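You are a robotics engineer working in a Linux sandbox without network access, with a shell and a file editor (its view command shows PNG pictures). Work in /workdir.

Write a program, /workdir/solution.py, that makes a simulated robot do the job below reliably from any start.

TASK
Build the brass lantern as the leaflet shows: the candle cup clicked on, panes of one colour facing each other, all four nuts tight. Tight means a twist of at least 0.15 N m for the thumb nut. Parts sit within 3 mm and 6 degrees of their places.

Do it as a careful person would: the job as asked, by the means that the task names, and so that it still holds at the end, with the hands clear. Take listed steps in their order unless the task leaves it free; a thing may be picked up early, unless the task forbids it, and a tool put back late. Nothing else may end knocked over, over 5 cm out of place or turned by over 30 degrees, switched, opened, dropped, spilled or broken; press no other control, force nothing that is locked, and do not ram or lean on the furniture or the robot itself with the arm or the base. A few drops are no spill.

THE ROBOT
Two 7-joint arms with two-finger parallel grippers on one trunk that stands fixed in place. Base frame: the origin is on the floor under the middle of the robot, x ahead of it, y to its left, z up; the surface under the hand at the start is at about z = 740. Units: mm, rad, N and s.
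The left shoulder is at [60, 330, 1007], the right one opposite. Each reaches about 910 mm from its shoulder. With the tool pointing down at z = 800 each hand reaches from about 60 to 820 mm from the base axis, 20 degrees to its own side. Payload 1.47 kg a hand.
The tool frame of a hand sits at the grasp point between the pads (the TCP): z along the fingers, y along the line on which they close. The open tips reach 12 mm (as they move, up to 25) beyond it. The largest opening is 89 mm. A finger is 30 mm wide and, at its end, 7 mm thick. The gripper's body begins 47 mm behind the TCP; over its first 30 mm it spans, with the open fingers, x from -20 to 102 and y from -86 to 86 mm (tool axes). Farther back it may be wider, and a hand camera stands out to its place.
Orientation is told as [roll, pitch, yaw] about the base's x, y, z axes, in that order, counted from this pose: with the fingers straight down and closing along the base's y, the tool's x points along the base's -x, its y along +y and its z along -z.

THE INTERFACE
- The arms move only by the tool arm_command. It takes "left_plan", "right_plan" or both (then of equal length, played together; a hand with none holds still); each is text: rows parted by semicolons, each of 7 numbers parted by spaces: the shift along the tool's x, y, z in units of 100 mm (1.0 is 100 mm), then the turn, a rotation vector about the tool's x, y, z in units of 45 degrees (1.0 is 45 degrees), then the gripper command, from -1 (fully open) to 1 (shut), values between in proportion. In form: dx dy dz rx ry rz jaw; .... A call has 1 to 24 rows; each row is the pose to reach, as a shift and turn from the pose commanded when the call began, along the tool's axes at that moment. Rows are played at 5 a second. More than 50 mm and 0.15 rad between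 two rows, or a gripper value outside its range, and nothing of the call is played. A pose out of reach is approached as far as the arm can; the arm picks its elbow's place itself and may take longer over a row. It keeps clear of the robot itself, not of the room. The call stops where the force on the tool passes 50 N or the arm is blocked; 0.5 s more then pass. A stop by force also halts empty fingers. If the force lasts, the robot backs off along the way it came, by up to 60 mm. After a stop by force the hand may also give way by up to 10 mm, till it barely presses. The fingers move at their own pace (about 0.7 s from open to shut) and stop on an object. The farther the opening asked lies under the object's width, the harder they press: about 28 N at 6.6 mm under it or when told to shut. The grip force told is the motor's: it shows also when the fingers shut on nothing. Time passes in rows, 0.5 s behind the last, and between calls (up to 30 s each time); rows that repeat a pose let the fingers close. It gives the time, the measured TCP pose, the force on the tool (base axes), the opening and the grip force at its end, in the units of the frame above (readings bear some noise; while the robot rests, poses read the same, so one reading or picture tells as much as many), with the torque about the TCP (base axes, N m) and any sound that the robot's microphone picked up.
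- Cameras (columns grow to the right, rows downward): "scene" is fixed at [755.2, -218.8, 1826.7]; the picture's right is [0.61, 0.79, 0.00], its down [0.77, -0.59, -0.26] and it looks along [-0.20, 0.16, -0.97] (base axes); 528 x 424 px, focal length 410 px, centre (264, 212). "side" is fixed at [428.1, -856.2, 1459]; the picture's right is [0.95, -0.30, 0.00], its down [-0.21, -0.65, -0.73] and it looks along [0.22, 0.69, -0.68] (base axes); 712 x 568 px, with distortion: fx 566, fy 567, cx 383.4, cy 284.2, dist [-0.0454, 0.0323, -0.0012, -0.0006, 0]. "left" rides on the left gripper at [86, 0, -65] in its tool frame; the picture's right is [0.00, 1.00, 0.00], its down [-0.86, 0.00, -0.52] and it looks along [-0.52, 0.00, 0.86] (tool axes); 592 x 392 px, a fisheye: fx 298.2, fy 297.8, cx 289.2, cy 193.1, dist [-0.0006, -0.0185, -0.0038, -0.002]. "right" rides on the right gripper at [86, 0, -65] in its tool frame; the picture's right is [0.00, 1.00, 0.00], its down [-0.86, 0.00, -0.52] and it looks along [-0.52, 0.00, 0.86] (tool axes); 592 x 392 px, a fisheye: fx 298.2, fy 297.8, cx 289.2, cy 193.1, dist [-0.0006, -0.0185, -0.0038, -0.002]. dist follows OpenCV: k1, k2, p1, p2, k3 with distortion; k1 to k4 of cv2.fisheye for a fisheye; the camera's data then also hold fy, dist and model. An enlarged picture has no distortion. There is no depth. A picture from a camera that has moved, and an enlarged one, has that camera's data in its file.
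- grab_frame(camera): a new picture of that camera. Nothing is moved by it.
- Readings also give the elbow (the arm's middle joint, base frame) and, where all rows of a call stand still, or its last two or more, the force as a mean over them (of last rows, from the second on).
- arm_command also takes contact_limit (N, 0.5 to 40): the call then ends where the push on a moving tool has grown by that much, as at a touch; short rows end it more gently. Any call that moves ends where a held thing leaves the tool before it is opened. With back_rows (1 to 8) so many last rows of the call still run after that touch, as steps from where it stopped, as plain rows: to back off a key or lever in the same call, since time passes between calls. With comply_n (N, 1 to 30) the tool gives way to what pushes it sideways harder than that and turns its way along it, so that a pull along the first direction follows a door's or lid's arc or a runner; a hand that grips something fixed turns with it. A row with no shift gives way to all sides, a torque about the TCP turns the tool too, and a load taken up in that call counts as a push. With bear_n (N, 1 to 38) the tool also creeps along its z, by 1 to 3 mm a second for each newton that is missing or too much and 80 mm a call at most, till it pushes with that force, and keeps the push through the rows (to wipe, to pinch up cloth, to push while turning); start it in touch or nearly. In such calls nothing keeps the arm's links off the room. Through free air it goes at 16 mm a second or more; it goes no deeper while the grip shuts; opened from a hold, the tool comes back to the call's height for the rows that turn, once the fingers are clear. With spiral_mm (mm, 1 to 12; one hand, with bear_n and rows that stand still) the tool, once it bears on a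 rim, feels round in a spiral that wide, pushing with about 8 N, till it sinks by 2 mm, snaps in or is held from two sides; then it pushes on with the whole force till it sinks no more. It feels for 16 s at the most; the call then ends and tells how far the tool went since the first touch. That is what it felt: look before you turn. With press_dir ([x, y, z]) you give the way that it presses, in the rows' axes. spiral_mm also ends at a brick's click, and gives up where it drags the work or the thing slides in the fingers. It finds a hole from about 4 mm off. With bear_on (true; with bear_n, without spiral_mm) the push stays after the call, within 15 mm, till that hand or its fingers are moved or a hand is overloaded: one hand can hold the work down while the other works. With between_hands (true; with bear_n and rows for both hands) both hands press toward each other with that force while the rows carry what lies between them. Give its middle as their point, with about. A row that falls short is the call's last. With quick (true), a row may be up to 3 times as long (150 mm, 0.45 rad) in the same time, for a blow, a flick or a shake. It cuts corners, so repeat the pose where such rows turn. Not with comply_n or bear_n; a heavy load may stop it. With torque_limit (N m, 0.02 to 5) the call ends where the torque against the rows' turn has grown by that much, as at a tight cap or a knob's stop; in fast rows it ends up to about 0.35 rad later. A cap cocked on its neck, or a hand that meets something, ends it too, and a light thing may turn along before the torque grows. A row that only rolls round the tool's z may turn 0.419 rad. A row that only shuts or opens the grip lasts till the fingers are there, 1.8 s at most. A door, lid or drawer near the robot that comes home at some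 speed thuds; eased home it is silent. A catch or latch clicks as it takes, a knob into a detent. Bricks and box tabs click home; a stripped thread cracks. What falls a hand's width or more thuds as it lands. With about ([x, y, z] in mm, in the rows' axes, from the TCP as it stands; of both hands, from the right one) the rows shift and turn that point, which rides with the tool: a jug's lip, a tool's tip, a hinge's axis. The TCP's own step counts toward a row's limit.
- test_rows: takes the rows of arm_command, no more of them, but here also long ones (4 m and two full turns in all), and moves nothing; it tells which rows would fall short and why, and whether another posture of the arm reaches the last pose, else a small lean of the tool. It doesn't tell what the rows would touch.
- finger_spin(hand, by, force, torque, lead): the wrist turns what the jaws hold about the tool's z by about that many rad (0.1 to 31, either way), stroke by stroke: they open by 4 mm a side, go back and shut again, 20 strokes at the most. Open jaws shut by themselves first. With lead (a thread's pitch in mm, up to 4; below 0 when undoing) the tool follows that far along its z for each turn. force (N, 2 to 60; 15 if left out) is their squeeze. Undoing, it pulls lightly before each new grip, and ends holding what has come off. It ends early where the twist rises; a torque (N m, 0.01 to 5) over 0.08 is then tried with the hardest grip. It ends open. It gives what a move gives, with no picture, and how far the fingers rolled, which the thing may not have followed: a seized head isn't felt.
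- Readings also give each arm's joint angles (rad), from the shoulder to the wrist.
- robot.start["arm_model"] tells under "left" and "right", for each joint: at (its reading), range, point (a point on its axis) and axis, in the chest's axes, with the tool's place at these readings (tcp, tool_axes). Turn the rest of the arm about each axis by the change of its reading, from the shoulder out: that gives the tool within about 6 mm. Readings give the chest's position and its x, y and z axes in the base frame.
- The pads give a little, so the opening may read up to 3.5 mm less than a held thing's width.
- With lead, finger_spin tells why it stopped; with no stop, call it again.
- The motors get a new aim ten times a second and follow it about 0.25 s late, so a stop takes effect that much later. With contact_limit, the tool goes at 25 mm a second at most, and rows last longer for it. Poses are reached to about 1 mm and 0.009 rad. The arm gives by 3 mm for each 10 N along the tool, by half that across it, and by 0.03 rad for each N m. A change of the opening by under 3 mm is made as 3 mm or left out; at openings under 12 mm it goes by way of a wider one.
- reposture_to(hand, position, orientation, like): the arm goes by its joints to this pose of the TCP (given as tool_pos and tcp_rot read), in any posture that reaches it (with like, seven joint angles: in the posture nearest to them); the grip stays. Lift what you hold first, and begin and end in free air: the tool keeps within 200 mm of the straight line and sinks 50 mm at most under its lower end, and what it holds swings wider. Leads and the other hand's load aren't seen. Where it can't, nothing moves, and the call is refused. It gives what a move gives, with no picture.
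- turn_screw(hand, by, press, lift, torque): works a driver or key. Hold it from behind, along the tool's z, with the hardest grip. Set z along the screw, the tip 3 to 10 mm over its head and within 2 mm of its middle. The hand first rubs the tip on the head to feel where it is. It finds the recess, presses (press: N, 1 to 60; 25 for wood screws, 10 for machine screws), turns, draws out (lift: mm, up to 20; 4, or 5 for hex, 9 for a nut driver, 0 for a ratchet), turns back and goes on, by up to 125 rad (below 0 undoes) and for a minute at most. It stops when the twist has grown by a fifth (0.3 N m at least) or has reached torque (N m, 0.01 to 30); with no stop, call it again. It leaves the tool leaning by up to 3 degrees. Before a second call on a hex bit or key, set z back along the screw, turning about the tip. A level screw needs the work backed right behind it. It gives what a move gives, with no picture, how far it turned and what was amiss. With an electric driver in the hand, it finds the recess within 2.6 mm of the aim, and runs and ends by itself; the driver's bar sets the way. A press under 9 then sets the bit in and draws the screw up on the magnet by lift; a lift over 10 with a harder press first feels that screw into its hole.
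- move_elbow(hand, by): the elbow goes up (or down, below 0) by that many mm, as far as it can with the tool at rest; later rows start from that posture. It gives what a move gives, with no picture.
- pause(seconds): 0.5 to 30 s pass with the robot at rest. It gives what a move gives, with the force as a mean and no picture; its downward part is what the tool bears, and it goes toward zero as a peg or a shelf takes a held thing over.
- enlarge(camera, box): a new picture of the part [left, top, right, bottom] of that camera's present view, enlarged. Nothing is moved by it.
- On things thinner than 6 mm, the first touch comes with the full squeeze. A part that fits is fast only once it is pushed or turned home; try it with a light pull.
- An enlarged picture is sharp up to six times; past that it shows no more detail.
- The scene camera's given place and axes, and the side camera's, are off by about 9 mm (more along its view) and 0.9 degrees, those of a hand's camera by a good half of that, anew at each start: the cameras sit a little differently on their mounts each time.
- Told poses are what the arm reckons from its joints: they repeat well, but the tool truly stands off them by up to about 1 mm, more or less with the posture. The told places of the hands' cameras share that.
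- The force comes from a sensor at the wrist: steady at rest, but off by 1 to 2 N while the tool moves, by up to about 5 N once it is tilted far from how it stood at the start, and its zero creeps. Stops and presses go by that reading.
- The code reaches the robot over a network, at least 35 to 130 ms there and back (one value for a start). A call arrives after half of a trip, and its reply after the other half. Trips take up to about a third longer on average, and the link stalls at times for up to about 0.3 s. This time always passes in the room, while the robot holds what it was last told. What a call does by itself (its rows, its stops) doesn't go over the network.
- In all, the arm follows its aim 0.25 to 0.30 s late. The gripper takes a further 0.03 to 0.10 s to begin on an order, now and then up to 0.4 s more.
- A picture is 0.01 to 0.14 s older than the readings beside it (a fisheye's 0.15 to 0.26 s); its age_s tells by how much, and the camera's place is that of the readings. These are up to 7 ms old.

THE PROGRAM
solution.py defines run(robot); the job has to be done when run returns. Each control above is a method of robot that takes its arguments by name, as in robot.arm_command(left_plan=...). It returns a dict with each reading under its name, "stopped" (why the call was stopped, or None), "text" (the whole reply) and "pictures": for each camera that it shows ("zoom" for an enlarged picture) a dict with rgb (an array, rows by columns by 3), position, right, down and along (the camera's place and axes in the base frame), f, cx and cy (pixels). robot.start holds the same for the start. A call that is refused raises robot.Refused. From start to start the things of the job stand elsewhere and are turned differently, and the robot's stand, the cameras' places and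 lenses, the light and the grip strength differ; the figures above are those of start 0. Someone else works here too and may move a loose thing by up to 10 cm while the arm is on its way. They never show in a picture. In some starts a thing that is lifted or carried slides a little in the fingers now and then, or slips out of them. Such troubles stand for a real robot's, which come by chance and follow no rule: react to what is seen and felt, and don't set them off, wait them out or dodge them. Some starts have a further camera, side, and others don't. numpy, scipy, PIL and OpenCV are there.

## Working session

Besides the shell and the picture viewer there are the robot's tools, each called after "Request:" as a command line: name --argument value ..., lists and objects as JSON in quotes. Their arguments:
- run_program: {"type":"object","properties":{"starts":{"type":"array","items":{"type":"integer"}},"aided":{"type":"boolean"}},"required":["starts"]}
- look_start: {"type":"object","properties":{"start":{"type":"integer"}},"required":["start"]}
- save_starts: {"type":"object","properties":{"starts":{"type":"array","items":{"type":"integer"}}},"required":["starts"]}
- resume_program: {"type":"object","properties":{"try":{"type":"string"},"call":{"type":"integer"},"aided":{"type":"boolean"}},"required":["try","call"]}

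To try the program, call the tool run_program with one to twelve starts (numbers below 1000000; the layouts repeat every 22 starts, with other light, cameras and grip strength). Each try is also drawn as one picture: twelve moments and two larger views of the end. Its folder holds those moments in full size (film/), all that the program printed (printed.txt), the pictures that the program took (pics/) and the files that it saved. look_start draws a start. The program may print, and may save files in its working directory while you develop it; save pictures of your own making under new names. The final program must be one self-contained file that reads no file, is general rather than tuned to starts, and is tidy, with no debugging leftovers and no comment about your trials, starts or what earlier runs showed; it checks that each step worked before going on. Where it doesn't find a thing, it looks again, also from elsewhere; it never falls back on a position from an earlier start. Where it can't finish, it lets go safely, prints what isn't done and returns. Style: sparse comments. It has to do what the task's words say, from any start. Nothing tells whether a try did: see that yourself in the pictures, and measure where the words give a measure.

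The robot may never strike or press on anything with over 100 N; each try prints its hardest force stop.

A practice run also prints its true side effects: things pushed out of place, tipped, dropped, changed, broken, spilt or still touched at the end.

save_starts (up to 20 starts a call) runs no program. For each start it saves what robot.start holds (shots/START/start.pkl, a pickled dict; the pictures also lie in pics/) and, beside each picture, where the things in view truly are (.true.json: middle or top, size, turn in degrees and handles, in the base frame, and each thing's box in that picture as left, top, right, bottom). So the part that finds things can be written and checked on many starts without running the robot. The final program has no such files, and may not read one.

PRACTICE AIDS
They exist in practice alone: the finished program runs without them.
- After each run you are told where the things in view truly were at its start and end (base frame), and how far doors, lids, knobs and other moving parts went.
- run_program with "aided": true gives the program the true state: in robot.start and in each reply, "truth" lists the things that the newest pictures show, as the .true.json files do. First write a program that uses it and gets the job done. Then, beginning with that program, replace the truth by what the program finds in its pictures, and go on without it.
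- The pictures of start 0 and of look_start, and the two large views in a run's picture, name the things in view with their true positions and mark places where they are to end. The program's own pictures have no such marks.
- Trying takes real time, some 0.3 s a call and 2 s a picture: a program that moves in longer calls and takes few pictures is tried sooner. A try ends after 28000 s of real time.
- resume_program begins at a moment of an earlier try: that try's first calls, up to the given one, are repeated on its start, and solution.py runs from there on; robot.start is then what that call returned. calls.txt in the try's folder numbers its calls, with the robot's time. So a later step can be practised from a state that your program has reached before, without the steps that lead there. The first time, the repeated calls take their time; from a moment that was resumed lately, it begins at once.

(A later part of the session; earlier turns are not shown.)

Request:
run_program --starts '[2,4,5,7,8,9,11,12]' --aided true

```text
start 2: the program ran to its end; ended at 631 s after 324 calls; force stops 0; side effects: none; picture: runs/016_start2/film.png
truly, at the start (base frame, mm): lantern foot middle [679.0, 33.0, 816.0], turned 89.0 degrees; short candle middle [685.0, -206.0, 779.0], turned 0.0 degrees; corner post middle [720.0, -193.0, 804.0], turned -90.0 degrees; pierced panel middle [539.0, 249.0, 767.0], turned -94.0 degrees; orange pane middle [546.0, 369.0, 785.0], turned -94.0 degrees; corner post middle [720.0, -127.0, 804.0], turned -90.0 degrees; pierced panel middle [605.0, 245.0, 767.0], turned -94.0 degrees; blue pane middle [615.0, 364.0, 785.0], turned -94.0 degrees; corner post middle [650.0, -127.0, 804.0], turned -90.0 degrees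; pierced panel middle [671.0, 240.0, 767.0], turned -94.0 degrees; orange pane middle [677.0, 360.0, 785.0], turned -94.0 degrees; corner post middle [650.0, -193.0, 804.0], turned -90.0 degrees; pierced panel middle [737.0, 236.0, 767.0], turned -94.0 degrees; blue pane middle [743.0, 356.0, 785.0], turned -94.0 degrees; domed roof middle [686.0, -450.0, 784.0], turned -68.0 degrees; candle cup middle [560.0, -130.0, 762.0], turned -90.0 degrees
truly, at the end (base frame, mm): lantern foot middle [569.0, 11.0, 816.0], turned 74.0 degrees; short candle middle [569.0, 11.0, 806.0], turned 45.0 degrees; corner post middle [508.0, -24.0, 819.0], turned -16.0 degrees; pierced panel middle [521.0, 24.0, 782.0], turned -106.0 degrees; orange pane middle [546.0, 369.0, 785.0], turned -94.0 degrees; corner post middle [604.0, -51.0, 819.0], turned -105.0 degrees; pierced panel middle [556.0, -38.0, 782.0], turned -15.0 degrees; blue pane middle [540.0, 135.0, 748.0], turned 76.0 degrees; corner post middle [631.0, 45.0, 819.0], turned -16.0 degrees; pierced panel middle [617.0, -3.0, 782.0], turned -105.0 degrees; orange pane middle [677.0, 360.0, 785.0], turned -94.0 degrees; corner post middle [535.0, 72.0, 819.0], turned -16.0 degrees; pierced panel middle [582.0, 59.0, 782.0], turned -15.0 degrees; blue pane middle [743.0, 356.0, 785.0], turned -94.0 degrees; domed roof middle [686.0, -450.0, 784.0], turned -68.0 degrees; candle cup middle [569.0, 11.0, 778.0], turned -60.0 degrees
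mishap 239 438s the pane slipped out of the fingers
mishap 250 459s the pane can't be gripped
mishap 259 480s the pane can't be gripped
mishap 268 501s the pane can't be gripped
mishap 277 521s the pane can't be gripped
mishap 286 542s the pane can't be gripped
mishap 295 562s the pane can't be gripped
mishap 304 582s the pane can't be gripped
mishap 313 603s the pane can't be gripped
Gave up: the pane can't be gripped.
Not fitted: pane, pane, pane, pane, roof, nut, nut, nut, nut.

start 4: the program ran to its end; ended at 764 s after 444 calls; force stops 0; side effects: lamp nut3 is still touched; picture: runs/016_start4/film.png
truly, at the start (base frame, mm): lantern foot middle [688.0, -83.0, 816.0], turned -124.0 degrees; short candle middle [572.0, -336.0, 779.0], turned -87.0 degrees; corner post middle [733.0, -332.0, 804.0], turned -87.0 degrees; pierced panel middle [543.0, 110.0, 767.0], turned -91.0 degrees; orange pane middle [544.0, 230.0, 785.0], turned -91.0 degrees; corner post middle [729.0, -266.0, 804.0], turned -87.0 degrees; pierced panel middle [609.0, 108.0, 767.0], turned -91.0 degrees; blue pane middle [614.0, 228.0, 785.0], turned -91.0 degrees; corner post middle [659.0, -270.0, 804.0], turned -87.0 degrees; pierced panel middle [675.0, 107.0, 767.0], turned -91.0 degrees; orange pane middle [676.0, 227.0, 785.0], turned -91.0 degrees; corner post middle [663.0, -336.0, 804.0], turned -87.0 degrees; pierced panel middle [741.0, 105.0, 767.0], turned -91.0 degrees; blue pane middle [742.0, 225.0, 785.0], turned -91.0 degrees; domed roof middle [713.0, -586.0, 784.0], turned 118.0 degrees; candle cup middle [569.0, -278.0, 762.0], turned -87.0 degrees
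truly, at the end (base frame, mm): lantern foot middle [567.0, -61.0, 816.0], turned -126.0 degrees; short candle middle [567.0, -60.0, 806.0], turned -63.0 degrees; corner post middle [577.0, -130.0, 819.0], turned -35.0 degrees; pierced panel middle [526.0, -30.0, 782.0], turned -127.0 degrees; orange pane middle [537.0, -101.0, 836.0], turned -37.0 degrees; corner post middle [497.0, -71.0, 819.0], turned -34.0 degrees; pierced panel middle [537.0, -101.0, 782.0], turned 144.0 degrees; blue pane middle [526.0, -31.0, 836.0], turned -127.0 degrees; corner post middle [556.0, 9.0, 819.0], turned -35.0 degrees; pierced panel middle [606.0, -90.0, 782.0], turned -126.0 degrees; orange pane middle [597.0, -20.0, 836.0], turned -36.0 degrees; corner post middle [637.0, -50.0, 819.0], turned -36.0 degrees; pierced panel middle [597.0, -20.0, 782.0], turned -36.0 degrees; blue pane middle [607.0, -90.0, 836.0], turned -127.0 degrees; domed roof middle [567.0, -59.0, 911.0], turned -126.0 degrees; candle cup middle [567.0, -61.0, 778.0], turned -76.0 degrees
mishap 379 662s the lantern is not where it was
mishap 423 744s the lantern is not where it was
mishap 424 745s the right hand was stopped: fell short
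mishap 425 746s the right hand was stopped: fell short
mishap 426 747s the right hand was stopped: fell short
mishap 427 748s the right hand was stopped: fell short
mishap 428 748s the right hand was stopped: fell short
mishap 429 749s the right hand was stopped: fell short
mishap 430 750s the right hand was stopped: fell short
mishap 431 751s the right hand was stopped: fell short
Gave up: the right hand was stopped: fell short.
mishap 433 753s the right hand was stopped: fell short
mishap 434 754s the right hand was stopped: fell short
mishap 435 754s the right hand was stopped: fell short
mishap 436 755s the right hand was stopped: fell short
mishap 437 756s the right hand was stopped: fell short
mishap 438 757s the right hand was stopped: fell short
mishap 439 758s the right hand was stopped: fell short
mishap 440 758s the right hand was stopped: fell short
mishap 441 759s the right hand was stopped: fell short
Gave up: the right hand was stopped: fell short.
mishap 443 761s the right hand was stopped: fell short
Not fitted: nut, nut.

start 5: the program ran to its end; ended at 902 s after 506 calls; force stops 0; side effects: none; picture: runs/016_start5/film.png
truly, at the start (base frame, mm): lantern foot middle [674.0, 10.0, 816.0], turned 15.0 degrees; short candle middle [554.0, -240.0, 779.0], turned -86.0 degrees; corner post middle [713.0, -233.0, 804.0], turned -86.0 degrees; pierced panel middle [555.0, 194.0, 767.0], turned -89.0 degrees; orange pane middle [551.0, 314.0, 785.0], turned -89.0 degrees; corner post middle [709.0, -167.0, 804.0], turned -86.0 degrees; pierced panel middle [621.0, 196.0, 767.0], turned -89.0 degrees; blue pane middle [621.0, 316.0, 785.0], turned -89.0 degrees; corner post middle [639.0, -172.0, 804.0], turned -86.0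 degrees; pierced panel middle [687.0, 197.0, 767.0], turned -89.0 degrees; orange pane middle [683.0, 317.0, 785.0], turned -89.0 degrees; corner post middle [644.0, -238.0, 804.0], turned -86.0 degrees; pierced panel middle [753.0, 198.0, 767.0], turned -89.0 degrees; blue pane middle [749.0, 318.0, 785.0], turned -89.0 degrees; domed roof middle [726.0, -424.0, 786.0], turned 61.0 degrees; candle cup middle [518.0, -164.0, 762.0], turned -176.0 degrees
truly, at the end (base frame, mm): lantern foot middle [571.0, 4.0, 816.0], turned 35.0 degrees; short candle middle [571.0, 3.0, 806.0], turned -66.0 degrees; corner post middle [502.0, 16.0, 819.0], turned -55.0 degrees; pierced panel middle [543.0, 45.0, 782.0], turned 34.0 degrees; orange pane middle [531.0, -25.0, 836.0], turned -55.0 degrees; corner post middle [558.0, -66.0, 819.0], turned -57.0 degrees; pierced panel middle [530.0, -25.0, 782.0], turned -55.0 degrees; blue pane middle [543.0, 45.0, 836.0], turned 34.0 degrees; corner post middle [641.0, -9.0, 819.0], turned -56.0 degrees; pierced panel middle [600.0, -37.0, 782.0], turned 35.0 degrees; orange pane middle [613.0, 31.0, 836.0], turned -55.0 degrees; corner post middle [584.0, 73.0, 819.0], turned -55.0 degrees; pierced panel middle [613.0, 32.0, 782.0], turned -55.0 degrees; blue pane middle [600.0, -38.0, 836.0], turned 35.0 degrees; domed roof middle [572.0, 4.0, 911.0], turned 125.0 degrees; candle cup middle [571.0, 4.0, 778.0], turned -157.0 degrees
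mishap 321 572s the nut is not where it was
mishap 341 613s the nut didn't go in
mishap 347 621s the nut didn't go in
mishap 353 629s the nut didn't go in
mishap 452 794s the nut can't be gripped
The lantern is built.

start 7: the program ran to its end; ended at 1124 s after 634 calls; force stops 0; side effects: none; picture: runs/016_start7/film.png
truly, at the start (base frame, mm): lantern foot middle [732.0, -29.0, 816.0], turned -10.0 degrees; short candle middle [590.0, -169.0, 779.0], turned 54.0 degrees; corner post middle [706.0, -237.0, 804.0], turned -87.0 degrees; pierced panel middle [543.0, 214.0, 767.0], turned -95.0 degrees; orange pane middle [551.0, 334.0, 785.0], turned -95.0 degrees; corner post middle [702.0, -172.0, 804.0], turned -87.0 degrees; pierced panel middle [609.0, 209.0, 767.0], turned -95.0 degrees; blue pane middle [620.0, 328.0, 785.0], turned -95.0 degrees; corner post middle [633.0, -176.0, 804.0], turned -87.0 degrees; pierced panel middle [674.0, 203.0, 767.0], turned -95.0 degrees; orange pane middle [682.0, 323.0, 785.0], turned -95.0 degrees; corner post middle [636.0, -242.0, 804.0], turned -87.0 degrees; pierced panel middle [740.0, 198.0, 767.0], turned -95.0 degrees; blue pane middle [748.0, 318.0, 785.0], turned -95.0 degrees; domed roof middle [680.0, -381.0, 786.0], turned -87.0 degrees; candle cup middle [527.0, -200.0, 762.0], turned -84.0 degrees
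truly, at the end (base frame, mm): lantern foot middle [568.0, -5.0, 816.0], turned -45.0 degrees; short candle middle [568.0, -4.0, 806.0], turned 68.0 degrees; corner post middle [497.0, -4.0, 819.0], turned -44.0 degrees; pierced panel middle [532.0, 31.0, 782.0], turned 45.0 degrees; orange pane middle [533.0, -40.0, 836.0], turned 135.0 degrees; corner post middle [568.0, -76.0, 819.0], turned -46.0 degrees; pierced panel middle [533.0, -40.0, 782.0], turned -45.0 degrees; blue pane middle [533.0, 31.0, 836.0], turned -135.0 degrees; corner post middle [639.0, -5.0, 819.0], turned -45.0 degrees; pierced panel middle [604.0, -39.0, 782.0], turned 45.0 degrees; orange pane middle [604.0, 30.0, 836.0], turned 135.0 degrees; corner post middle [568.0, 66.0, 819.0], turned -45.0 degrees; pierced panel middle [605.0, 31.0, 782.0], turned 135.0 degrees; blue pane middle [604.0, -40.0, 836.0], turned -135.0 degrees; domed roof middle [568.0, -3.0, 911.0], turned -45.0 degrees; candle cup middle [568.0, -5.0, 778.0], turned -99.0 degrees
mishap 80 179s the candle didn't go in
mishap 89 193s the candle didn't go in
mishap 98 206s the candle didn't go in
mishap 241 429s the panel is not where it was
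mishap 308 523s the pane didn't enter its grooves
mishap 316 530s the pane didn't enter its grooves
mishap 324 537s the pane didn't enter its grooves
mishap 352 574s the pane didn't enter its grooves
mishap 360 581s the pane didn't enter its grooves
mishap 368 588s the pane didn't enter its grooves
mishap 396 623s the pane didn't enter its grooves
mishap 407 633s the pane didn't enter its grooves
mishap 415 639s the pane didn't enter its grooves
mishap 493 770s the nut didn't go in
mishap 533 841s the nut didn't go in
mishap 545 857s the nut is not in its place
mishap 556 889s the nut is not where it was
mishap 564 904s the nut can't be gripped
mishap 580 961s the nut is not where it was
mishap 593 992s the nut can't be gripped
mishap 602 1022s the nut can't be gripped
mishap 614 1066s the nut is not where it was
mishap 622 1079s the nut can't be gripped
Gave up: the nut can't be gripped.
Not fitted: nut, nut.

start 8: the program ran to its end; ended at 851 s after 480 calls; force stops 0; side effects: none; picture: runs/016_start8/film.png
truly, at the start (base frame, mm): lantern foot middle [702.0, 4.0, 816.0], turned 145.0 degrees; short candle middle [604.0, -188.0, 779.0], turned -75.0 degrees; corner post middle [720.0, -243.0, 804.0], turned -90.0 degrees; pierced panel middle [555.0, 209.0, 767.0], turned -96.0 degrees; orange pane middle [565.0, 329.0, 785.0], turned -96.0 degrees; corner post middle [720.0, -177.0, 804.0], turned -90.0 degrees; pierced panel middle [621.0, 203.0, 767.0], turned -96.0 degrees; blue pane middle [634.0, 322.0, 785.0], turned -96.0 degrees; corner post middle [650.0, -177.0, 804.0], turned -90.0 degrees; pierced panel middle [687.0, 196.0, 767.0], turned -96.0 degrees; orange pane middle [697.0, 316.0, 785.0], turned -96.0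 degrees; corner post middle [650.0, -243.0, 804.0], turned -90.0 degrees; pierced panel middle [753.0, 190.0, 767.0], turned -96.0 degrees; blue pane middle [762.0, 310.0, 785.0], turned -96.0 degrees; domed roof middle [669.0, -390.0, 786.0], turned -176.0 degrees; candle cup middle [553.0, -204.0, 762.0], turned -92.0 degrees
truly, at the end (base frame, mm): lantern foot middle [569.0, 2.0, 816.0], turned 144.0 degrees; short candle middle [568.0, 2.0, 806.0], turned -36.0 degrees; corner post middle [499.0, -9.0, 819.0], turned -36.0 degrees; pierced panel middle [528.0, 32.0, 782.0], turned 54.0 degrees; orange pane middle [539.0, -39.0, 836.0], turned 144.0 degrees; corner post middle [580.0, -68.0, 819.0], turned -37.0 degrees; pierced panel middle [539.0, -38.0, 782.0], turned -36.0 degrees; blue pane middle [528.0, 32.0, 836.0], turned -126.0 degrees; corner post middle [638.0, 14.0, 819.0], turned -35.0 degrees; pierced panel middle [609.0, -27.0, 782.0], turned 54.0 degrees; orange pane middle [598.0, 43.0, 836.0], turned 144.0 degrees; corner post middle [557.0, 72.0, 819.0], turned -39.0 degrees; pierced panel middle [597.0, 43.0, 782.0], turned -36.0 degrees; blue pane middle [609.0, -27.0, 836.0], turned -126.0 degrees; domed roof middle [569.0, 3.0, 911.0], turned -126.0 degrees; candle cup middle [569.0, 2.0, 778.0], turned -113.0 degrees
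The lantern is built.

start 9: the program ran to its end; ended at 780 s after 448 calls; force stops 0; side effects: none; picture: runs/016_start9/film.png
truly, at the start (base frame, mm): lantern foot middle [736.0, -9.0, 816.0], turned 173.0 degrees; short candle middle [603.0, -170.0, 779.0], turned -79.0 degrees; corner post middle [720.0, -243.0, 804.0], turned -90.0 degrees; pierced panel middle [549.0, 172.0, 767.0], turned -87.0 degrees; orange pane middle [541.0, 292.0, 785.0], turned -87.0 degrees; corner post middle [720.0, -177.0, 804.0], turned -90.0 degrees; pierced panel middle [615.0, 176.0, 767.0], turned -87.0 degrees; blue pane middle [610.0, 296.0, 785.0], turned -87.0 degrees; corner post middle [650.0, -177.0, 804.0], turned -90.0 degrees; pierced panel middle [681.0, 179.0, 767.0], turned -87.0 degrees; orange pane middle [672.0, 299.0, 785.0], turned -87.0 degrees; corner post middle [650.0, -243.0, 804.0], turned -90.0 degrees; pierced panel middle [747.0, 183.0, 767.0], turned -87.0 degrees; blue pane middle [738.0, 303.0, 785.0], turned -87.0 degrees; domed roof middle [707.0, -417.0, 786.0], turned -150.0 degrees; candle cup middle [523.0, -244.0, 762.0], turned 119.0 degrees
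truly, at the end (base frame, mm): lantern foot middle [573.0, -15.0, 816.0], turned 146.0 degrees; short candle middle [573.0, -15.0, 806.0], turned -68.0 degrees; corner post middle [559.0, 55.0, 819.0], turned -32.0 degrees; pierced panel middle [600.0, 27.0, 782.0], turned 146.0 degrees; orange pane middle [531.0, 14.0, 836.0], turned 56.0 degrees; corner post middle [503.0, -28.0, 819.0], turned -34.0 degrees; pierced panel middle [531.0, 13.0, 782.0], turned 56.0 degrees; blue pane middle [600.0, 26.0, 836.0], turned -34.0 degrees; corner post middle [586.0, -84.0, 819.0], turned -34.0 degrees; pierced panel middle [545.0, -56.0, 782.0], turned -34.0 degrees; orange pane middle [614.0, -42.0, 836.0], turned 56.0 degrees; corner post middle [642.0, -1.0, 819.0], turned -35.0 degrees; pierced panel middle [614.0, -43.0, 782.0], turned 56.0 degrees; blue pane middle [545.0, -57.0, 836.0], turned -34.0 degrees; domed roof middle [573.0, -14.0, 911.0], turned -124.0 degrees; candle cup middle [573.0, -15.0, 778.0], turned 145.0 degrees
The lantern is built.

start 11: the program ran to its end; ended at 750 s after 419 calls; force stops 0; side effects: none; picture: runs/016_start11/film.png
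truly, at the start (base frame, mm): lantern foot middle [710.0, -8.0, 816.0], turned 117.0 degrees; short candle middle [616.0, -246.0, 779.0], turned 140.0 degrees; corner post middle [724.0, -236.0, 804.0], turned -88.0 degrees; pierced panel middle [551.0, 192.0, 767.0], turned -92.0 degrees; orange pane middle [554.0, 312.0, 785.0], turned -92.0 degrees; corner post middle [721.0, -170.0, 804.0], turned -88.0 degrees; pierced panel middle [617.0, 190.0, 767.0], turned -92.0 degrees; blue pane middle [623.0, 309.0, 785.0], turned -92.0 degrees; corner post middle [651.0, -173.0, 804.0], turned -88.0 degrees; pierced panel middle [683.0, 187.0, 767.0], turned -92.0 degrees; orange pane middle [686.0, 307.0, 785.0], turned -92.0 degrees; corner post middle [654.0, -239.0, 804.0], turned -88.0 degrees; pierced panel middle [748.0, 184.0, 767.0], turned -92.0 degrees; blue pane middle [752.0, 304.0, 785.0], turned -92.0 degrees; domed roof middle [687.0, -435.0, 786.0], turned 0.0 degrees; candle cup middle [547.0, -199.0, 762.0], turned -79.0 degrees
truly, at the end (base frame, mm): lantern foot middle [568.0, -9.0, 816.0], turned 119.0 degrees; short candle middle [569.0, -9.0, 806.0], turned -177.0 degrees; corner post middle [501.0, 11.0, 819.0], turned -64.0 degrees; pierced panel middle [545.0, 34.0, 782.0], turned -151.0 degrees; orange pane middle [525.0, -33.0, 836.0], turned 119.0 degrees; corner post middle [549.0, -77.0, 819.0], turned -64.0 degrees; pierced panel middle [525.0, -33.0, 782.0], turned -61.0 degrees; blue pane middle [545.0, 35.0, 836.0], turned -151.0 degrees; corner post middle [637.0, -29.0, 819.0], turned -61.0 degrees; pierced panel middle [593.0, -53.0, 782.0], turned 29.0 degrees; orange pane middle [613.0, 14.0, 836.0], turned 119.0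 degrees; corner post middle [589.0, 59.0, 819.0], turned -61.0 degrees; pierced panel middle [613.0, 15.0, 782.0], turned -61.0 degrees; blue pane middle [593.0, -53.0, 836.0], turned -151.0 degrees; domed roof middle [569.0, -9.0, 911.0], turned 29.0 degrees; candle cup middle [568.0, -9.0, 778.0], turned -7.0 degrees
mishap 407 730s the right hand was stopped: fell short
mishap 408 731s the right hand was stopped: fell short
mishap 409 732s the right hand was stopped: fell short
mishap 410 733s the right hand was stopped: fell short
mishap 411 734s the right hand was stopped: fell short
mishap 412 735s the right hand was stopped: fell short
mishap 413 736s the right hand was stopped: fell short
mishap 414 736s the right hand was stopped: fell short
mishap 415 737s the right hand was stopped: fell short
Gave up: the right hand was stopped: fell short.
Not fitted: nut, nut.

start 12: the program ran to its end; ended at 1010 s after 561 calls; force stops 0; side effects: none; picture: runs/016_start12/film.png
truly, at the start (base frame, mm): lantern foot middle [687.0, 7.0, 816.0], turned -5.0 degrees; short candle middle [614.0, -188.0, 779.0], turned -130.0 degrees; corner post middle [720.0, -243.0, 804.0], turned -90.0 degrees; pierced panel middle [540.0, 213.0, 767.0], turned -99.0 degrees; orange pane middle [557.0, 331.0, 785.0], turned -99.0 degrees; corner post middle [720.0, -177.0, 804.0], turned -90.0 degrees; pierced panel middle [605.0, 202.0, 767.0], turned -99.0 degrees; blue pane middle [626.0, 320.0, 785.0], turned -99.0 degrees; corner post middle [650.0, -177.0, 804.0], turned -90.0 degrees; pierced panel middle [670.0, 192.0, 767.0], turned -99.0 degrees; orange pane middle [687.0, 310.0, 785.0], turned -99.0 degrees; corner post middle [650.0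, -243.0, 804.0], turned -90.0 degrees; pierced panel middle [735.0, 181.0, 767.0], turned -99.0 degrees; blue pane middle [753.0, 300.0, 785.0], turned -99.0 degrees; domed roof middle [685.0, -385.0, 786.0], turned -90.0 degrees; candle cup middle [517.0, -147.0, 760.0], turned -166.0 degrees
truly, at the end (base frame, mm): lantern foot middle [570.0, -4.0, 816.0], turned -21.0 degrees; short candle middle [570.0, -4.0, 806.0], turned -90.0 degrees; corner post middle [506.0, -32.0, 819.0], turned -21.0 degrees; pierced panel middle [523.0, 15.0, 782.0], turned -111.0 degrees; orange pane middle [553.0, -50.0, 836.0], turned 159.0 degrees; corner post middle [599.0, -68.0, 819.0], turned -22.0 degrees; pierced panel middle [552.0, -50.0, 782.0], turned -21.0 degrees; blue pane middle [524.0, 15.0, 836.0], turned 69.0 degrees; corner post middle [635.0, 25.0, 819.0], turned -21.0 degrees; pierced panel middle [617.0, -21.0, 782.0], turned -112.0 degrees; orange pane middle [589.0, 43.0, 836.0], turned 159.0 degrees; corner post middle [542.0, 61.0, 819.0], turned -20.0 degrees; pierced panel middle [589.0, 43.0, 782.0], turned -21.0 degrees; blue pane middle [618.0, -21.0, 836.0], turned 69.0 degrees; domed roof middle [571.0, -3.0, 911.0], turned -21.0 degrees; candle cup middle [570.0, -4.0, 778.0], turned 138.0 degrees
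mishap 84 201s the candle didn't go in
mishap 93 214s the candle didn't go in
mishap 102 228s the candle didn't go in
mishap 172 338s the post slipped out of the fingers
mishap 377 676s the nut slipped out of the fingers
mishap 469 849s the nut didn't go in
mishap 477 866s the nut didn't go in
mishap 486 888s the nut didn't go in
mishap 536 974s the nut didn't go in
The lantern is built.
```

```bash
cd /workdir; for s in 2 4 5 7 8 9 11 12; do echo "== $s: $(grep -h RELERR runs/016_start$s/log.txt | awk '{printf "%s%s%s%s ",substr($2,1,4),$3,$4,$5}' | sed 's/\[/(/g;s/\]/)/g' | cut -c1-700)"; done; awk '/STEP 1 /,/MISHAP 89/' runs/016_start7/log.txt | cut -c1-250 | tail -38
```

```text
== 2: cup(0.5,-0.1,0.3) cand(-0.0,-0.3,-0.5) post(-0.5,0.3,-0.2) post(-0.0,-0.2,0.0) post(-1.4,0.3,-1.4) post(-0.6,0.1,-0.1) pane(-0.5,0.2,0.8) pane(-0.6,0.2,0.7) pane(-0.7,-0.3,0.0) pane(-0.3,-0.1,0.2) pane(-0.6,0.7,1.3) pane(-0.3,0.5,0.4) pane(-0.5,0.5,-0.2) pane(-0.6,-0.1,-0.4) 
== 4: cup(0.6,0.5,0.1) cand(-0.7,0.9,-0.8) post(-0.3,0.7,0.4) post(-0.3,-0.0,-0.5) post(-0.4,0.2,0.5) post(-0.2,0.7,-0.8) pane(-0.5,0.6,0.5) pane(0.2,0.5,0.7) pane(0.3,0.7,0.1) pane(0.5,0.8,-0.2) pane(0.6,-0.3,0.5) pane(0.2,-0.4,0.3) pane(1.3,0.7,0.9) pane(0.6,-0.2,-0.1) pane(1.0,-0.3,-0.6) pane(0.4,0.1,-0.3) pane(0.6,-0.1,-0.4) pane(-0.3,0.4,-0.1) pane(-0.1,0.3,-0.9) pane(-0.4,0.8,-0.7) pane(0.5,0.4,0.0) pane(-0.1,0.1,-0.1) roof(0.0,1.1,0.5) 
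== 5: cup(0.9,0.1,0.2) cand(0.1,-0.3,-0.1) post(0.8,-0.4,-0.3) post(0.3,0.3,-0.2) post(0.4,0.0,0.3) post(0.6,0.1,0.6) pane(0.4,-0.3,0.2) pane(-0.1,0.6,0.5) pane(-0.1,0.5,1.1) pane(-0.6,0.1,0.8) pane(-0.1,-0.2,1.3) pane(0.2,0.2,1.0) pane(0.4,0.6,0.7) pane(-0.6,0.1,0.1) pane(0.9,-0.1,-0.1) pane(0.1,-0.0,-0.3) pane(-0.5,0.3,0.0) pane(-0.3,-0.0,0.2) pane(0.3,-0.2,0.1) pane(0.2,-0.1,0.1) pane(0.5,0.2,-0.5) pane(-0.1,0.4,-0.1) roof(-0.1,0.6,0.0) 
== 7: cup(-0.5,-0.6,-0.0) cand(-0.0,0.4,-0.7) cand(0.3,0.3,-1.1) cand(-0.5,0.3,-0.9) cand(0.1,0.1,-0.6) post(0.2,0.9,0.7) post(0.0,0.1,-0.1) post(-0.3,0.4,0.3) post(-0.0,-0.0,-0.6) pane(0.5,-0.1,0.8) pane(-0.2,0.3,0.9) pane(0.2,-0.7,0.7) pane(-0.0,-0.5,1.2) pane(0.7,-0.3,1.2) pane(0.1,-0.0,0.7) pane(0.2,0.4,0.2) pane(0.4,0.4,-0.0) pane(0.6,-0.4,-0.2) pane(0.0,-0.2,0.2) pane(-0.7,-0.7,-0.4) pane(-0.4,-0.3,-0.2) pane(0.1,-0.7,-0.6) pane(-0.3,-0.4,0.1) pane(-0.0,0.0,0.3) pane(0.3,-0.0,0.4) pane(-0.5,-0.5,0.3) pane(-0.2,0.1,-0.2) pane(0.6,-0.5,0.2) pane(0.1,-0.7,0.1) pane(1.1,-0.8,-0.7) pane(0.4,0.1,-0.1) pane(0.3,-0.9,-0.5) pane(0.5,-1.0,0.2) pane(0.9,-0.2,-0.1) pane(0.3,-0.5,-0.0) pane(0.3,-0.4,0.2)
== 8: cup(0.0,0.9,0.5) cand(0.6,-0.0,0.1) post(1.0,0.4,-1.0) post(0.8,0.3,-0.6) post(0.5,0.3,0.0) post(0.9,-0.1,-0.2) pane(0.6,0.5,0.8) pane(0.3,0.3,0.7) pane(0.0,-0.6,0.5) pane(0.1,-0.8,0.1) pane(0.7,-0.3,-0.0) pane(1.1,0.3,0.3) pane(-0.2,-0.5,0.0) pane(0.5,-0.9,0.0) pane(0.9,-0.0,0.2) pane(0.7,-0.4,0.3) pane(-0.4,-0.2,-0.1) pane(-0.5,-0.2,0.1) pane(0.9,-0.3,0.1) pane(0.9,0.1,0.4) pane(0.0,-0.8,-0.6) pane(0.7,-0.4,0.4) roof(0.5,-0.4,-0.3) 
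== 9: cup(0.0,-1.1,-0.2) cand(0.3,-0.6,-1.0) post(0.3,-0.1,-0.3) post(-0.2,0.5,-1.1) post(0.0,0.5,-0.2) post(-0.4,0.5,-0.6) pane(0.8,0.1,-0.1) pane(1.0,-0.5,0.5) pane(0.7,0.9,0.3) pane(0.8,-0.1,0.6) pane(0.8,-0.6,0.6) pane(1.0,-0.4,0.8) pane(1.0,0.6,0.4) pane(0.3,0.6,1.0) pane(0.0,-0.1,-0.0) pane(0.6,-0.7,0.1) pane(0.9,0.6,0.0) pane(0.5,1.0,0.3) pane(0.5,-0.4,-0.0) pane(-0.0,-0.4,-0.2) pane(0.6,0.0,0.1) pane(1.1,0.1,0.0) roof(0.1,0.2,0.9) 
== 11: cup(-0.2,0.2,-0.1) cand(-0.1,-0.1,-0.9) post(-0.4,0.2,-0.2) post(-0.6,0.1,0.2) post(-0.1,-0.5,0.7) post(-0.6,0.1,0.1) pane(0.4,0.2,0.4) pane(-0.4,0.0,0.3) pane(0.2,0.2,0.9) pane(-0.0,0.8,0.7) pane(0.0,-0.1,0.3) pane(-0.4,-0.2,0.8) pane(-0.2,0.1,0.4) pane(0.0,0.5,0.2) pane(0.1,-0.1,0.2) pane(-0.5,-0.2,0.0) pane(-0.6,0.4,0.3) pane(-0.4,-0.1,-0.0) pane(-0.5,0.1,1.0) pane(-0.1,-0.4,-0.5) pane(0.8,0.2,-0.5) pane(-0.8,0.5,-0.3) roof(-0.1,-0.1,0.7) 
== 12: cup(0.5,-0.2,0.2) cand(-0.4,0.5,-0.4) cand(-0.8,0.3,-0.6) cand(-1.1,0.4,-0.8) cand(-0.7,0.8,-0.3) post(-0.2,1.0,-0.3) post(-0.8,1.1,-0.4) post(-0.5,0.1,-0.1) post(-1.2,0.6,-0.5) pane(1.0,-0.0,0.3) pane(0.9,-0.6,0.5) pane(0.6,1.2,0.3) pane(0.4,0.2,0.5) pane(0.9,-0.1,0.7) pane(0.8,-0.7,0.3) pane(0.1,1.1,0.4) pane(0.9,0.8,0.7) pane(1.0,-0.5,0.5) pane(0.9,0.3,-0.6) pane(0.7,0.8,0.8) pane(0.6,0.4,0.3) pane(0.7,0.4,-0.2) pane(0.4,0.1,0.1) pane(0.2,0.8,0.2) pane(0.4,0.3,0.6) roof(-1.0,0.0,1.1) 
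  #67 161s/243 r arm_c n11  -> [583.1, -169.4, 862.7] F[-0.5, 0.8, 0.0] T[-0.12, -0.08, -0.01] op37.2/0.1 q[0.1, 0.3, 0.2, 2.0, -0.1, 0.8, 0.1]  e[-1.0, -0.0, -0.3][0.01, 0.03, -0.01]
  sight candle [590.2, -167.9, 749.6] R[0.3, -0.4, -0.0] scores [0.74] truth d[-0.0, 0.9, 0.6] yaw 54.0 tilt 0 z[749.0, 809.0]
  #69 162s/245 r arm_c n2  -> [584.9, -169.1, 847.8] F[-0.1, 0.5, 0.0] T[-0.11, 0.0, 0.01] op37.2/0.1 q[0.1, 0.4, 0.2, 2.0, -0.1, 0.7, 0.1]  e[-0.1, 0.6, -0.6][-0.22, 0.16, -0.01]
  #70 165s/247 r arm_c n8 {'contact_limit': 4} -> [588.2, -168.2, 808.2] F[-0.2, 0.6, -0.3] T[-0.09, -0.04, 0.0] op37.2/0.1 q[0.1, 0.4, 0.2, 2.0, -0.1, 0.6, 0.1]  e[-0.4, 0.4, -0.4][0.2, -0.08, -0.09]
  feel -> 0.0 2.2s
  #71 166s/249 r arm_c n1  -> [588.1, -168.2, 808.0] F[-0.3, 0.4, -0.3] T[-0.08, -0.05, 0.0] op20.8/27.5 q[0.1, 0.4, 0.2, 2.0, -0.1, 0.6, 0.1]  e[-0.5, 0.4, -0.6][0.2, -0.08, -0.09]
  take -> ('right', '[-4.0, -0.0, 58.9] R[177.6, 23.4, 7.8]') 8.8s
  #72 167s/251 r arm_c n3  -> [588.1, -168.8, 843.2] F[-0.5, 0.5, -0.2] T[-0.1, -0.07, 0.0] op20.8/28.0 q[0.1, 0.4, 0.2, 2.0, -0.1, 0.7, 0.1]  e[-0.5, -0.2, -0.4][0.2, -0.08, -0.09]
  #73 170s/255 r arm_c n12  -> [566.0, -5.7, 966.1] F[-0.5, 0.4, -0.3] T[-0.07, -0.07, 0.01] op20.8/27.8 q[0.3, 0.4, 0.3, 1.6, -0.1, 1.1, 0.1]  e[-0.1, 0.2, 0.4][0.09, 0.08, -0.21]
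  lantern [567.0, -3.9, 740.9] R[0.2, -0.1, 44.6] score 0.66 step [0.4, 0.7, 0.2] [0.16, -0.13, 0.07] truth d[-0.8, 0.2, 0.7] yaw -45.0 tilt 0 z[740.0, 892.0]
  lantern [571.0, -4.4, 739.7] R[-0.0, -0.1, 44.6] score 0.65 step [2.7, -2.8, -1.2] [-0.07, -0.07, 0.02] truth d[-1.0, 0.8, 0.9] yaw -45.0 tilt 0 z[740.0, 892.0]
  load score [0.54, 0.47] step [-0.68, 0.01, -0.41] [-0.47, 0.13, 0.0] doubt [0.15, 0.07, 0.14] [0.15, 0.18, 0.0]
  RELERR candle [-0.0, 0.4, -0.7] tilt 1 est 0.3
  #76 171s/259 r arm_c n1  -> [567.0, -4.8, 965.5] F[-0.4, 0.5, -0.5] T[-0.08, -0.07, 0.0] op20.8/27.6 q[0.3, 0.4, 0.3, 1.6, -0.1, 1.1, 0.1]  e[0.2, 0.2, -0.1][0.01, 0.03, -0.29]
  #77 176s/265 r arm_c n5 {'contact_limit': 4} -> [567.1, -4.6, 864.5] F[0.0, 0.5, -0.3] T[-0.09, 0.02, 0.0] op20.8/27.9 q[0.3, 0.5, 0.3, 1.7, -0.2, 0.9, 0.2]  e[0.4, 0.0, -0.1][0.01, 0.03, -0.29]
  lantern [567.3, -4.2, 740.9] R[0.2, -0.1, 44.6] score 0.71 step [0.0, -0.3, -0.0] [0.11, -0.13, -0.04] truth d[-1.0, 0.8, 0.9] yaw -45.0 tilt 0 z[740.0, 892.0]
  #79 177s/268 r arm_c n2  -> [567.4, -4.5, 857.5] F[-0.4, 0.5, -0.1] T[-0.09, -0.06, 0.0] op20.8/27.9 q[0.3, 0.5, 0.3, 1.7, -0.2, 0.9, 0.2]  e[0.4, 0.4, -0.1][0.06, 0.07, 0.27]
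  #80 179s/270 r arm_c n6 {'contact_limit': 12} -> [567.3, -4.8, 848.4] F[-0.5, 0.0, -0.1] T[-0.09, 0.02, 0.0] op20.8/27.9 q[0.3, 0.5, 0.3, 1.7, -0.2, 0.8, 0.2] ['stopped in row 6'] e[0.2, -0.0, 8.8][-0.04, 0.2, 0.15]
  feel -> 8.842964076973622 2.4s
  !! lower the candle didn't go in
MISHAP 80 try 1 the candle didn't go in
=== saved m80 call 80 time 179.3 real 270 cpu 39 rss 350
  #81 182s/273 r arm_c n10  -> [566.9, -5.1, 965.8] F[-0.1, 0.7, -0.3] T[-0.11, -0.01, -0.01] op20.8/28.2 q[0.3, 0.4, 0.3, 1.6, -0.1, 1.1, 0.1]  e[-0.4, -0.3, -0.0][0.06, -0.1, 0.06]
  plan right candle [567.2, -4.7, 937.1] ('cost 0.10', '[-0.4, -0.2, 58.7] R[-177.2, -23.4, -7.4]', 37, 'pick', [106.29, 1.11, -0.04, 0.01], [0.07, 0.05, -1.0], 'place', [139.46, 0.79, -0.05, 0.01], [0.07, 0.05, -1.0]) 0.0s
  take -> ('right', '[-4.6, 0.4, 58.5] R[177.2, 23.4, 7.4]') 0.0s
  #82 183s/274 r arm_c n3  -> [566.8, -5.2, 965.7] F[-0.2, 0.6, -0.3] T[-0.11, -0.03, -0.01] op20.8/27.6 q[0.3, 0.4, 0.3, 1.6, -0.1, 1.1, 0.1]  e[-0.1, -0.0, 0.1][0.03, 0.12, -0.24]
  lantern [567.2, -3.8, 740.9] R[0.2, -0.1, 44.6] score 0.65 step [0.2, 0.4, -0.0] [0.15, -0.13, 0.04] truth d[-0.7, 0.5, 0.9] yaw -45.0 tilt 0 z[740.0, 892.0]
  lantern [571.1, -4.4, 739.7] R[-0.0, -0.1, 44.6] score 0.65 step [2.5, -2.8, -1.2] [-0.08, -0.07, 0.01] truth d[-0.8, 0.9, 0.9] yaw -45.0 tilt 0 z[740.0, 892.0]
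  load score [0.55, 0.54] step [-0.1, 0.04, 0.18] [0.2, -0.36, 0.0] doubt [0.14, 0.07, 0.13] [0.15, 0.17, 0.0]
  RELERR candle [0.3, 0.3, -1.1] tilt 1 est 0.6
  #85 184s/279 r arm_c n1  -> [566.7, -5.1, 965.9] F[-0.4, 0.4, -0.8] T[-0.08, -0.06, -0.01] op20.8/28.1 q[0.3, 0.4, 0.3, 1.6, -0.1, 1.1, 0.1]  e[-0.2, -0.3, 0.2][0.11, -0.29, -0.29]
  #86 189s/286 r arm_c n5 {'contact_limit': 4} -> [567.1, -4.8, 864.6] F[-0.2, 0.5, -0.2] T[-0.08, -0.02, 0.01] op20.8/27.9 q[0.3, 0.5, 0.3, 1.7, -0.2, 0.8, 0.2]  e[0.2, -0.3, -0.1][0.11, -0.29, -0.29]
  lantern [567.2, -4.3, 740.7] R[0.1, -0.1, 44.6] score 0.71 step [-0.2, -0.2, -0.1] [0.11, -0.12, -0.04] truth d[-0.8, 0.9, 0.9] yaw -45.0 tilt 0 z[740.0, 892.0]
  #88 191s/289 r arm_c n2  -> [567.2, -5.0, 857.8] F[-0.1, 0.5, -0.5] T[-0.07, -0.02, 0.0] op20.8/27.6 q[0.3, 0.5, 0.3, 1.7, -0.2, 0.8, 0.2]  e[0.3, -0.2, 0.2][0.15, -0.26, -0.25]
  #89 193s/292 r arm_c n6 {'contact_limit': 12} -> [567.2, -4.7, 849.1] F[-0.6, 0.0, 0.2] T[-0.08, 0.06, 0.01] op20.8/28.1 q[0.3, 0.5, 0.3, 1.7, -0.2, 0.8, 0.2] ['stopped in row 6'] e[0.2, 0.2, 9.5][0.14, -0.25, -0.07]
  feel -> 9.513948448076846 3.5s
  !! lower the candle didn't go in
MISHAP 89 try 2 the candle didn't go in
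```

```bash
cd /workdir; grep -v "^left\|^right\|^chest\|^time" runs/015_start7/log.txt | sed 's/T\[[^]]*\] op[^ ]* q\[[^]]*\]//' | cut -c1-150 | sed -n 1,45p; awk '/MISHAP 89/,/STEP 2 /' runs/016_start7/log.txt | grep -v "lantern \[\|plan\|take" | sed 's/ op[^ ]* q\[[^]]*\]//' | cut -c1-200
```

```text
stopped in row 6 (right hand): the force on the tool changed by as much as was asked; the commanded pose now lies on the row's line, as far along as t
  #80 168s/110 r arm_c n3  -> [565.7, -5.8, 873.0] F[-0.1, 0.5, -0.4]   e[-0.4, -0.3, -0.4][0.05, 0.03, 0.0]
--- holds
  #81 169s/110 r arm_c n3  -> [565.6, -5.7, 872.9] F[-0.2, 0.5, -0.3]   e[-0.5, -0.2, -0.5][0.05, 0.03, 0.12]
  #82 170s/111 r arm_c n3  -> [565.6, -5.7, 872.9] F[-0.1, 0.5, -0.3]   e[-0.5, -0.2, -0.5][0.05, 0.03, 0.12]
  #83 171s/112 r arm_c n3  -> [565.6, -5.7, 872.9] F[-0.2, 0.4, -0.3]   e[-0.5, -0.2, -0.5][0.05, 0.03, 0.12]
--- down/up
  #84 173s/113 r arm_c n3  -> [565.4, -5.7, 912.9] F[-0.1, 0.4, -0.4]   e[-0.7, -0.2, -0.5][0.05, 0.03, 0.12]
  #85 174s/114 r arm_c n2  -> [565.8, -5.4, 903.0] F[-0.3, 0.5, -0.3]   e[-0.3, 0.1, -0.4][0.05, 0.03, 0.12]
  #86 174s/115 r arm_c n2  -> [565.3, -5.6, 893.3] F[-0.1, 0.5, -0.3]   e[-0.8, -0.1, -0.1][0.05, 0.03, 0.12]
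  #87 176s/116 r arm_c n2  -> [565.8, -5.5, 886.1] F[-0.2, 0.4, -0.3]   e[-0.3, 0.0, -0.3][0.05, 0.03, 0.12]
  #88 176s/117 r arm_c n2  -> [565.8, -5.7, 882.9] F[-0.3, 0.5, -0.3]   e[-0.3, -0.2, -0.5][0.05, 0.03, 0.12]
  #89 177s/118 r arm_c n2  -> [565.9, -5.4, 880.1] F[-0.5, 0.3, -0.1]   e[-0.2, 0.1, -0.3][0.05, 0.03, 0.12]
  #90 178s/118 r arm_c n2  -> [566.0, -5.4, 876.6] F[-0.1, 0.4, -0.2]   e[-0.1, 0.1, -0.8][0.05, 0.03, 0.12]
  #91 179s/119 r arm_c n2  -> [566.0, -5.3, 875.2] F[-0.3, 0.4, -0.2]   e[-0.1, 0.2, -0.2][0.05, 0.03, 0.0]
  #92 180s/120 r arm_c n2  -> [565.8, -5.5, 872.9] F[-0.3, 0.4, -0.4]   e[-0.3, 0.0, -0.5][0.05, 0.03, 0.12]
  #93 181s/121 r arm_c n2  -> [565.7, -5.5, 867.9] F[-0.1, 0.5, -0.4]   e[-0.4, 0.0, -0.5][0.05, 0.03, 0.12]
  #94 182s/122 r arm_c n2  -> [565.8, -5.4, 862.7] F[-0.2, 0.2, -0.4]   e[-0.3, 0.1, -0.7][0.05, 0.03, 0.0]
  #95 183s/124 r arm_c n2  -> [565.8, -5.0, 873.5] F[0.0, 0.0, -0.5]   e[-0.3, 0.5, 0.1][0.05, 0.03, 0.12]
  #96 184s/125 r arm_c n2  -> [565.2, -5.3, 882.7] F[-0.3, 0.5, -0.5]   e[-0.9, 0.2, -0.7][0.05, 0.03, 0.12]
  #97 185s/126 r arm_c n2  -> [565.9, -5.2, 873.2] F[-0.1, 0.3, -0.4]   e[-0.2, 0.3, -0.2][0.05, 0.03, 0.12]
  #98 186s/127 r arm_c n2  -> [565.5, -5.4, 862.9] F[-0.5, 0.4, -0.4]   e[-0.6, 0.1, -0.5][0.05, 0.03, 0.0]
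--- side
  #99 187s/128 r arm_c n2  -> [565.6, -5.5, 863.0] F[-0.6, 0.5, -0.4]   e[-1.0, 0.0, -0.4][0.05, 0.03, 0.0]
  #100 188s/129 r arm_c n2  -> [566.4, -5.7, 863.1] F[-0.5, 0.4, -0.6]   e[-0.7, -0.2, -0.3][0.05, 0.03, 0.0]
  #101 189s/130 r arm_c n2  -> [567.1, -5.1, 862.7] F[-0.4, 0.5, -0.4]   e[-0.5, 0.4, -0.7][0.05, 0.03, 0.12]
  #102 190s/132 r arm_c n2  -> [567.1, -5.1, 862.8] F[-0.5, 0.4, -0.3]   e[-1.0, 0.4, -0.6][0.05, 0.03, 0.0]
  #103 191s/133 r arm_c n2  -> [567.1, -5.1, 862.7] F[-0.4, 0.5, -0.3]   e[-0.5, 0.4, -0.7][0.05, 0.03, 0.12]
  #104 192s/133 r arm_c n2  -> [567.1, -5.1, 862.7] F[-0.4, 0.6, -0.4]   e[0.0, 0.4, -0.7][0.05, 0.03, 0.12]
  #105 193s/135 r arm_c n2  -> [565.6, -5.2, 862.8] F[-0.2, 0.3, -0.3]   e[-0.5, 0.3, -0.6][0.05, 0.03, 0.12]
  #106 194s/136 r arm_c n2  -> [564.1, -5.5, 862.8] F[-0.3, 0.3, -0.4]   e[-1.0, 0.0, -0.6][0.05, 0.03, 0.12]
  #107 195s/137 r arm_c n2  -> [565.8, -5.2, 862.6] F[-0.3, 0.5, -0.5]   e[-0.3, 0.3, -0.8][0.05, 0.03, 0.0]
  #108 196s/138 r arm_c n2  -> [565.8, -5.2, 862.7] F[-0.3, 0.4, -0.5]   e[-0.3, -0.2, -0.7][0.05, 0.03, 0.0]
  #109 197s/139 r arm_c n2  -> [565.8, -5.2, 862.7] F[-0.3, 0.4, -0.5]   e[-0.3, -0.7, -0.7][0.05, 0.03, 0.12]
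  #110 198s/140 r arm_c n2  -> [565.5, -3.6, 862.8] F[-0.3, 0.4, -0.5]   e[-0.6, 0.4, -0.6][0.05, 0.03, 0.12]
  #111 199s/141 r arm_c n2  -> [565.4, -3.7, 862.8] F[-0.4, 0.4, -0.5]   e[-0.7, -0.2, -0.6][0.05, 0.03, 0.0]
  #112 200s/142 r arm_c n2  -> [565.5, -3.7, 862.8] F[-0.3, 0.4, -0.4]   e[-0.6, 0.8, -0.6][0.05, 0.03, 0.0]
  #113 201s/143 r arm_c n2  -> [565.8, -5.0, 862.6] F[-0.2, 0.4, -0.7]   e[-0.3, 0.5, -0.8][0.05, 0.03, 0.0]
  #114 202s/144 r arm_c n2  -> [565.8, -6.7, 862.7] F[-0.4, 0.5, -0.6]   e[-0.3, -0.2, -0.7][0.05, 0.03, 0.0]
  #115 203s/146 r arm_c n2  -> [565.8, -5.2, 863.4] F[-0.1, 0.5, -0.5]   e[-0.3, 0.3, 0.0][0.05, 0.03, 0.12]
--- long still
  #116 205s/149 r arm_c n10  -> [565.1, -5.4, 912.7] F[0.0, 0.3, -0.6]   e[-1.0, 0.1, -0.7][0.05, 0.03, 0.12]
  #117 208s/151 r arm_c n10  -> [565.0, -5.9, 872.9] F[-0.2, 0.3, -0.4]   e[-1.1, -0.4, -0.5][0.05, 0.03, 0.12]
  #118 210s/154 r arm_c n9  -> [564.8, -5.8, 862.8] F[0.0, 0.4, -0.5]   e[-1.3, -0.3, -0.6][0.05, 0.03, 0.12]
  #119 213s/156 r arm_c n9  -> [565.2, -5.8, 892.9] F[-0.1, 0.1, -0.5]   e[-0.9, -0.3, -0.5][0.05, 0.03, 0.12]
MISHAP 89 try 2 the candle didn't go in
=== saved m89 call 89 time 192.6 real 292 cpu 39 rss 382
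  #90 195s/296 r arm_c n10  -> [567.3, -4.0, 965.4] F[-0.5, 0.6, -0.4] T[-0.09, -0.08, 0.0]  e[0.1, 0.7, -0.5][-0.42, 0.29, -0.02]
  #91 196s/298 r arm_c n3  -> [567.0, -5.8, 965.9] F[-0.3, 0.4, -0.7] T[-0.08, -0.05, 0.0]  e[0.1, -0.7, 0.3][0.39, 0.13, 0.08]
  load score [0.56, 0.48] step [-0.08, 0.02, 0.11] [0.15, -0.15, 0.0] doubt [0.15, 0.07, 0.14] [0.15, 0.18, 0.0]
  RELERR candle [-0.5, 0.3, -0.9] tilt 1 est 0.7
  #94 198s/305 r arm_c n1  -> [566.4, -4.9, 965.6] F[-0.4, 0.5, -0.5] T[-0.09, -0.04, 0.0]  e[-0.6, -0.1, -0.2][0.04, -0.08, 0.11]
  #95 203s/313 r arm_c n5 {'contact_limit': 4} -> [567.1, -4.9, 865.0] F[-0.4, 0.5, -0.3] T[-0.08, -0.04, 0.0]  e[0.2, -0.4, 0.2][0.04, -0.08, 0.11]
  #97 204s/317 r arm_c n2  -> [568.2, -3.5, 857.5] F[-0.3, 0.4, -0.4] T[-0.06, -0.04, 0.01]  e[-0.2, 0.3, 0.0][0.08, -0.09, 0.15]
  #98 206s/320 r arm_c n6 {'contact_limit': 12} -> [568.7, -3.4, 849.8] F[-0.4, 0.5, 0.2] T[-0.05, -0.08, 0.0] ['stopped in row 6'] e[0.3, 0.4, 10.3][0.23, -0.36, 0.11]
  feel -> 10.33371839801043 3.4s
  !! lower the candle didn't go in
MISHAP 98 try 3 the candle didn't go in
=== saved m98 call 98 time 205.8 real 320 cpu 40 rss 405
  #99 208s/324 r arm_c n10  -> [569.4, -3.1, 965.3] F[-0.4, 0.4, -0.7] T[-0.07, -0.06, 0.01]  e[0.7, 0.3, -0.4][-0.4, 0.36, -0.02]
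  #100 210s/326 r arm_c n3  -> [566.1, -5.0, 966.2] F[-0.2, 0.5, -0.4] T[-0.08, -0.03, 0.0]  e[-0.8, 0.0, 0.7][-0.1, -0.12, 0.14]
  load score [0.56, 0.56] step [0.12, 0.02, -0.08] [0.1, -0.08, 0.0] doubt [0.16, 0.06, 0.14] [0.14, 0.18, 0.0]
  RELERR candle [0.1, 0.1, -0.6] tilt 1 est 0.1
  #103 211s/331 r arm_c n1  -> [565.9, -5.2, 965.5] F[-0.2, 0.5, -0.5] T[-0.07, -0.02, 0.0]  e[-0.7, -0.3, -0.2][0.2, -0.3, 0.13]
  #104 216s/339 r arm_c n5 {'contact_limit': 4} -> [566.8, -4.3, 864.9] F[-0.4, 0.6, -0.2] T[-0.09, -0.06, -0.01]  e[0.2, 0.2, 0.2][0.2, -0.3, 0.13]
  #106 217s/343 r arm_c n2  -> [565.2, -5.9, 857.6] F[-0.3, 0.6, -0.1] T[-0.1, -0.04, 0.01]  e[0.0, 0.0, -0.0][0.13, -0.1, -0.38]
  #107 219s/346 r arm_c n6 {'contact_limit': 12} -> [565.6, -5.4, 839.6] F[1.5, 0.0, -0.3] T[-0.09, -0.14, -0.01]  e[0.4, 0.5, -0.0][0.11, -0.33, -0.29]
  feel -> 0.0 3.1s
  #108 220s/349 r arm_c n4 {'contact_limit': 5} -> [565.7, -5.4, 835.0] F[0.8, 0.1, 0.3] T[-0.08, -0.1, 0.0] ['stopped in row 4'] e[0.5, 0.5, 4.4][0.15, -0.18, -0.28]
  feel -> 4.398090156588831 2.6s
  lower -> None 5.7s
  #109 221s/350 r arm_c n1  -> [565.7, -5.4, 834.9] F[-0.2, 0.3, -0.4] T[-0.06, -0.03, 0.0]  e[0.0, 0.0, -0.1][-0.0, -0.0, 0.0]
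  #110 223s/352 r arm_c n7  -> [565.9, -6.0, 932.6] F[-0.4, 0.3, -0.2] T[-0.06, -0.06, 0.0]  e[0.2, -0.6, -0.2][0.0, -0.0, -0.0]
  confirm candle [0.83] best 0.83 [-0.2, 0.3, 0.1] R[-0.0, 0.1, -0.0] n [116, 103] truth d[0.2, 0.3, 0.9] yaw 68.0 tilt 0 z[776.0, 836.0]
STEP 2 fit_on ('post', 'dark')
```

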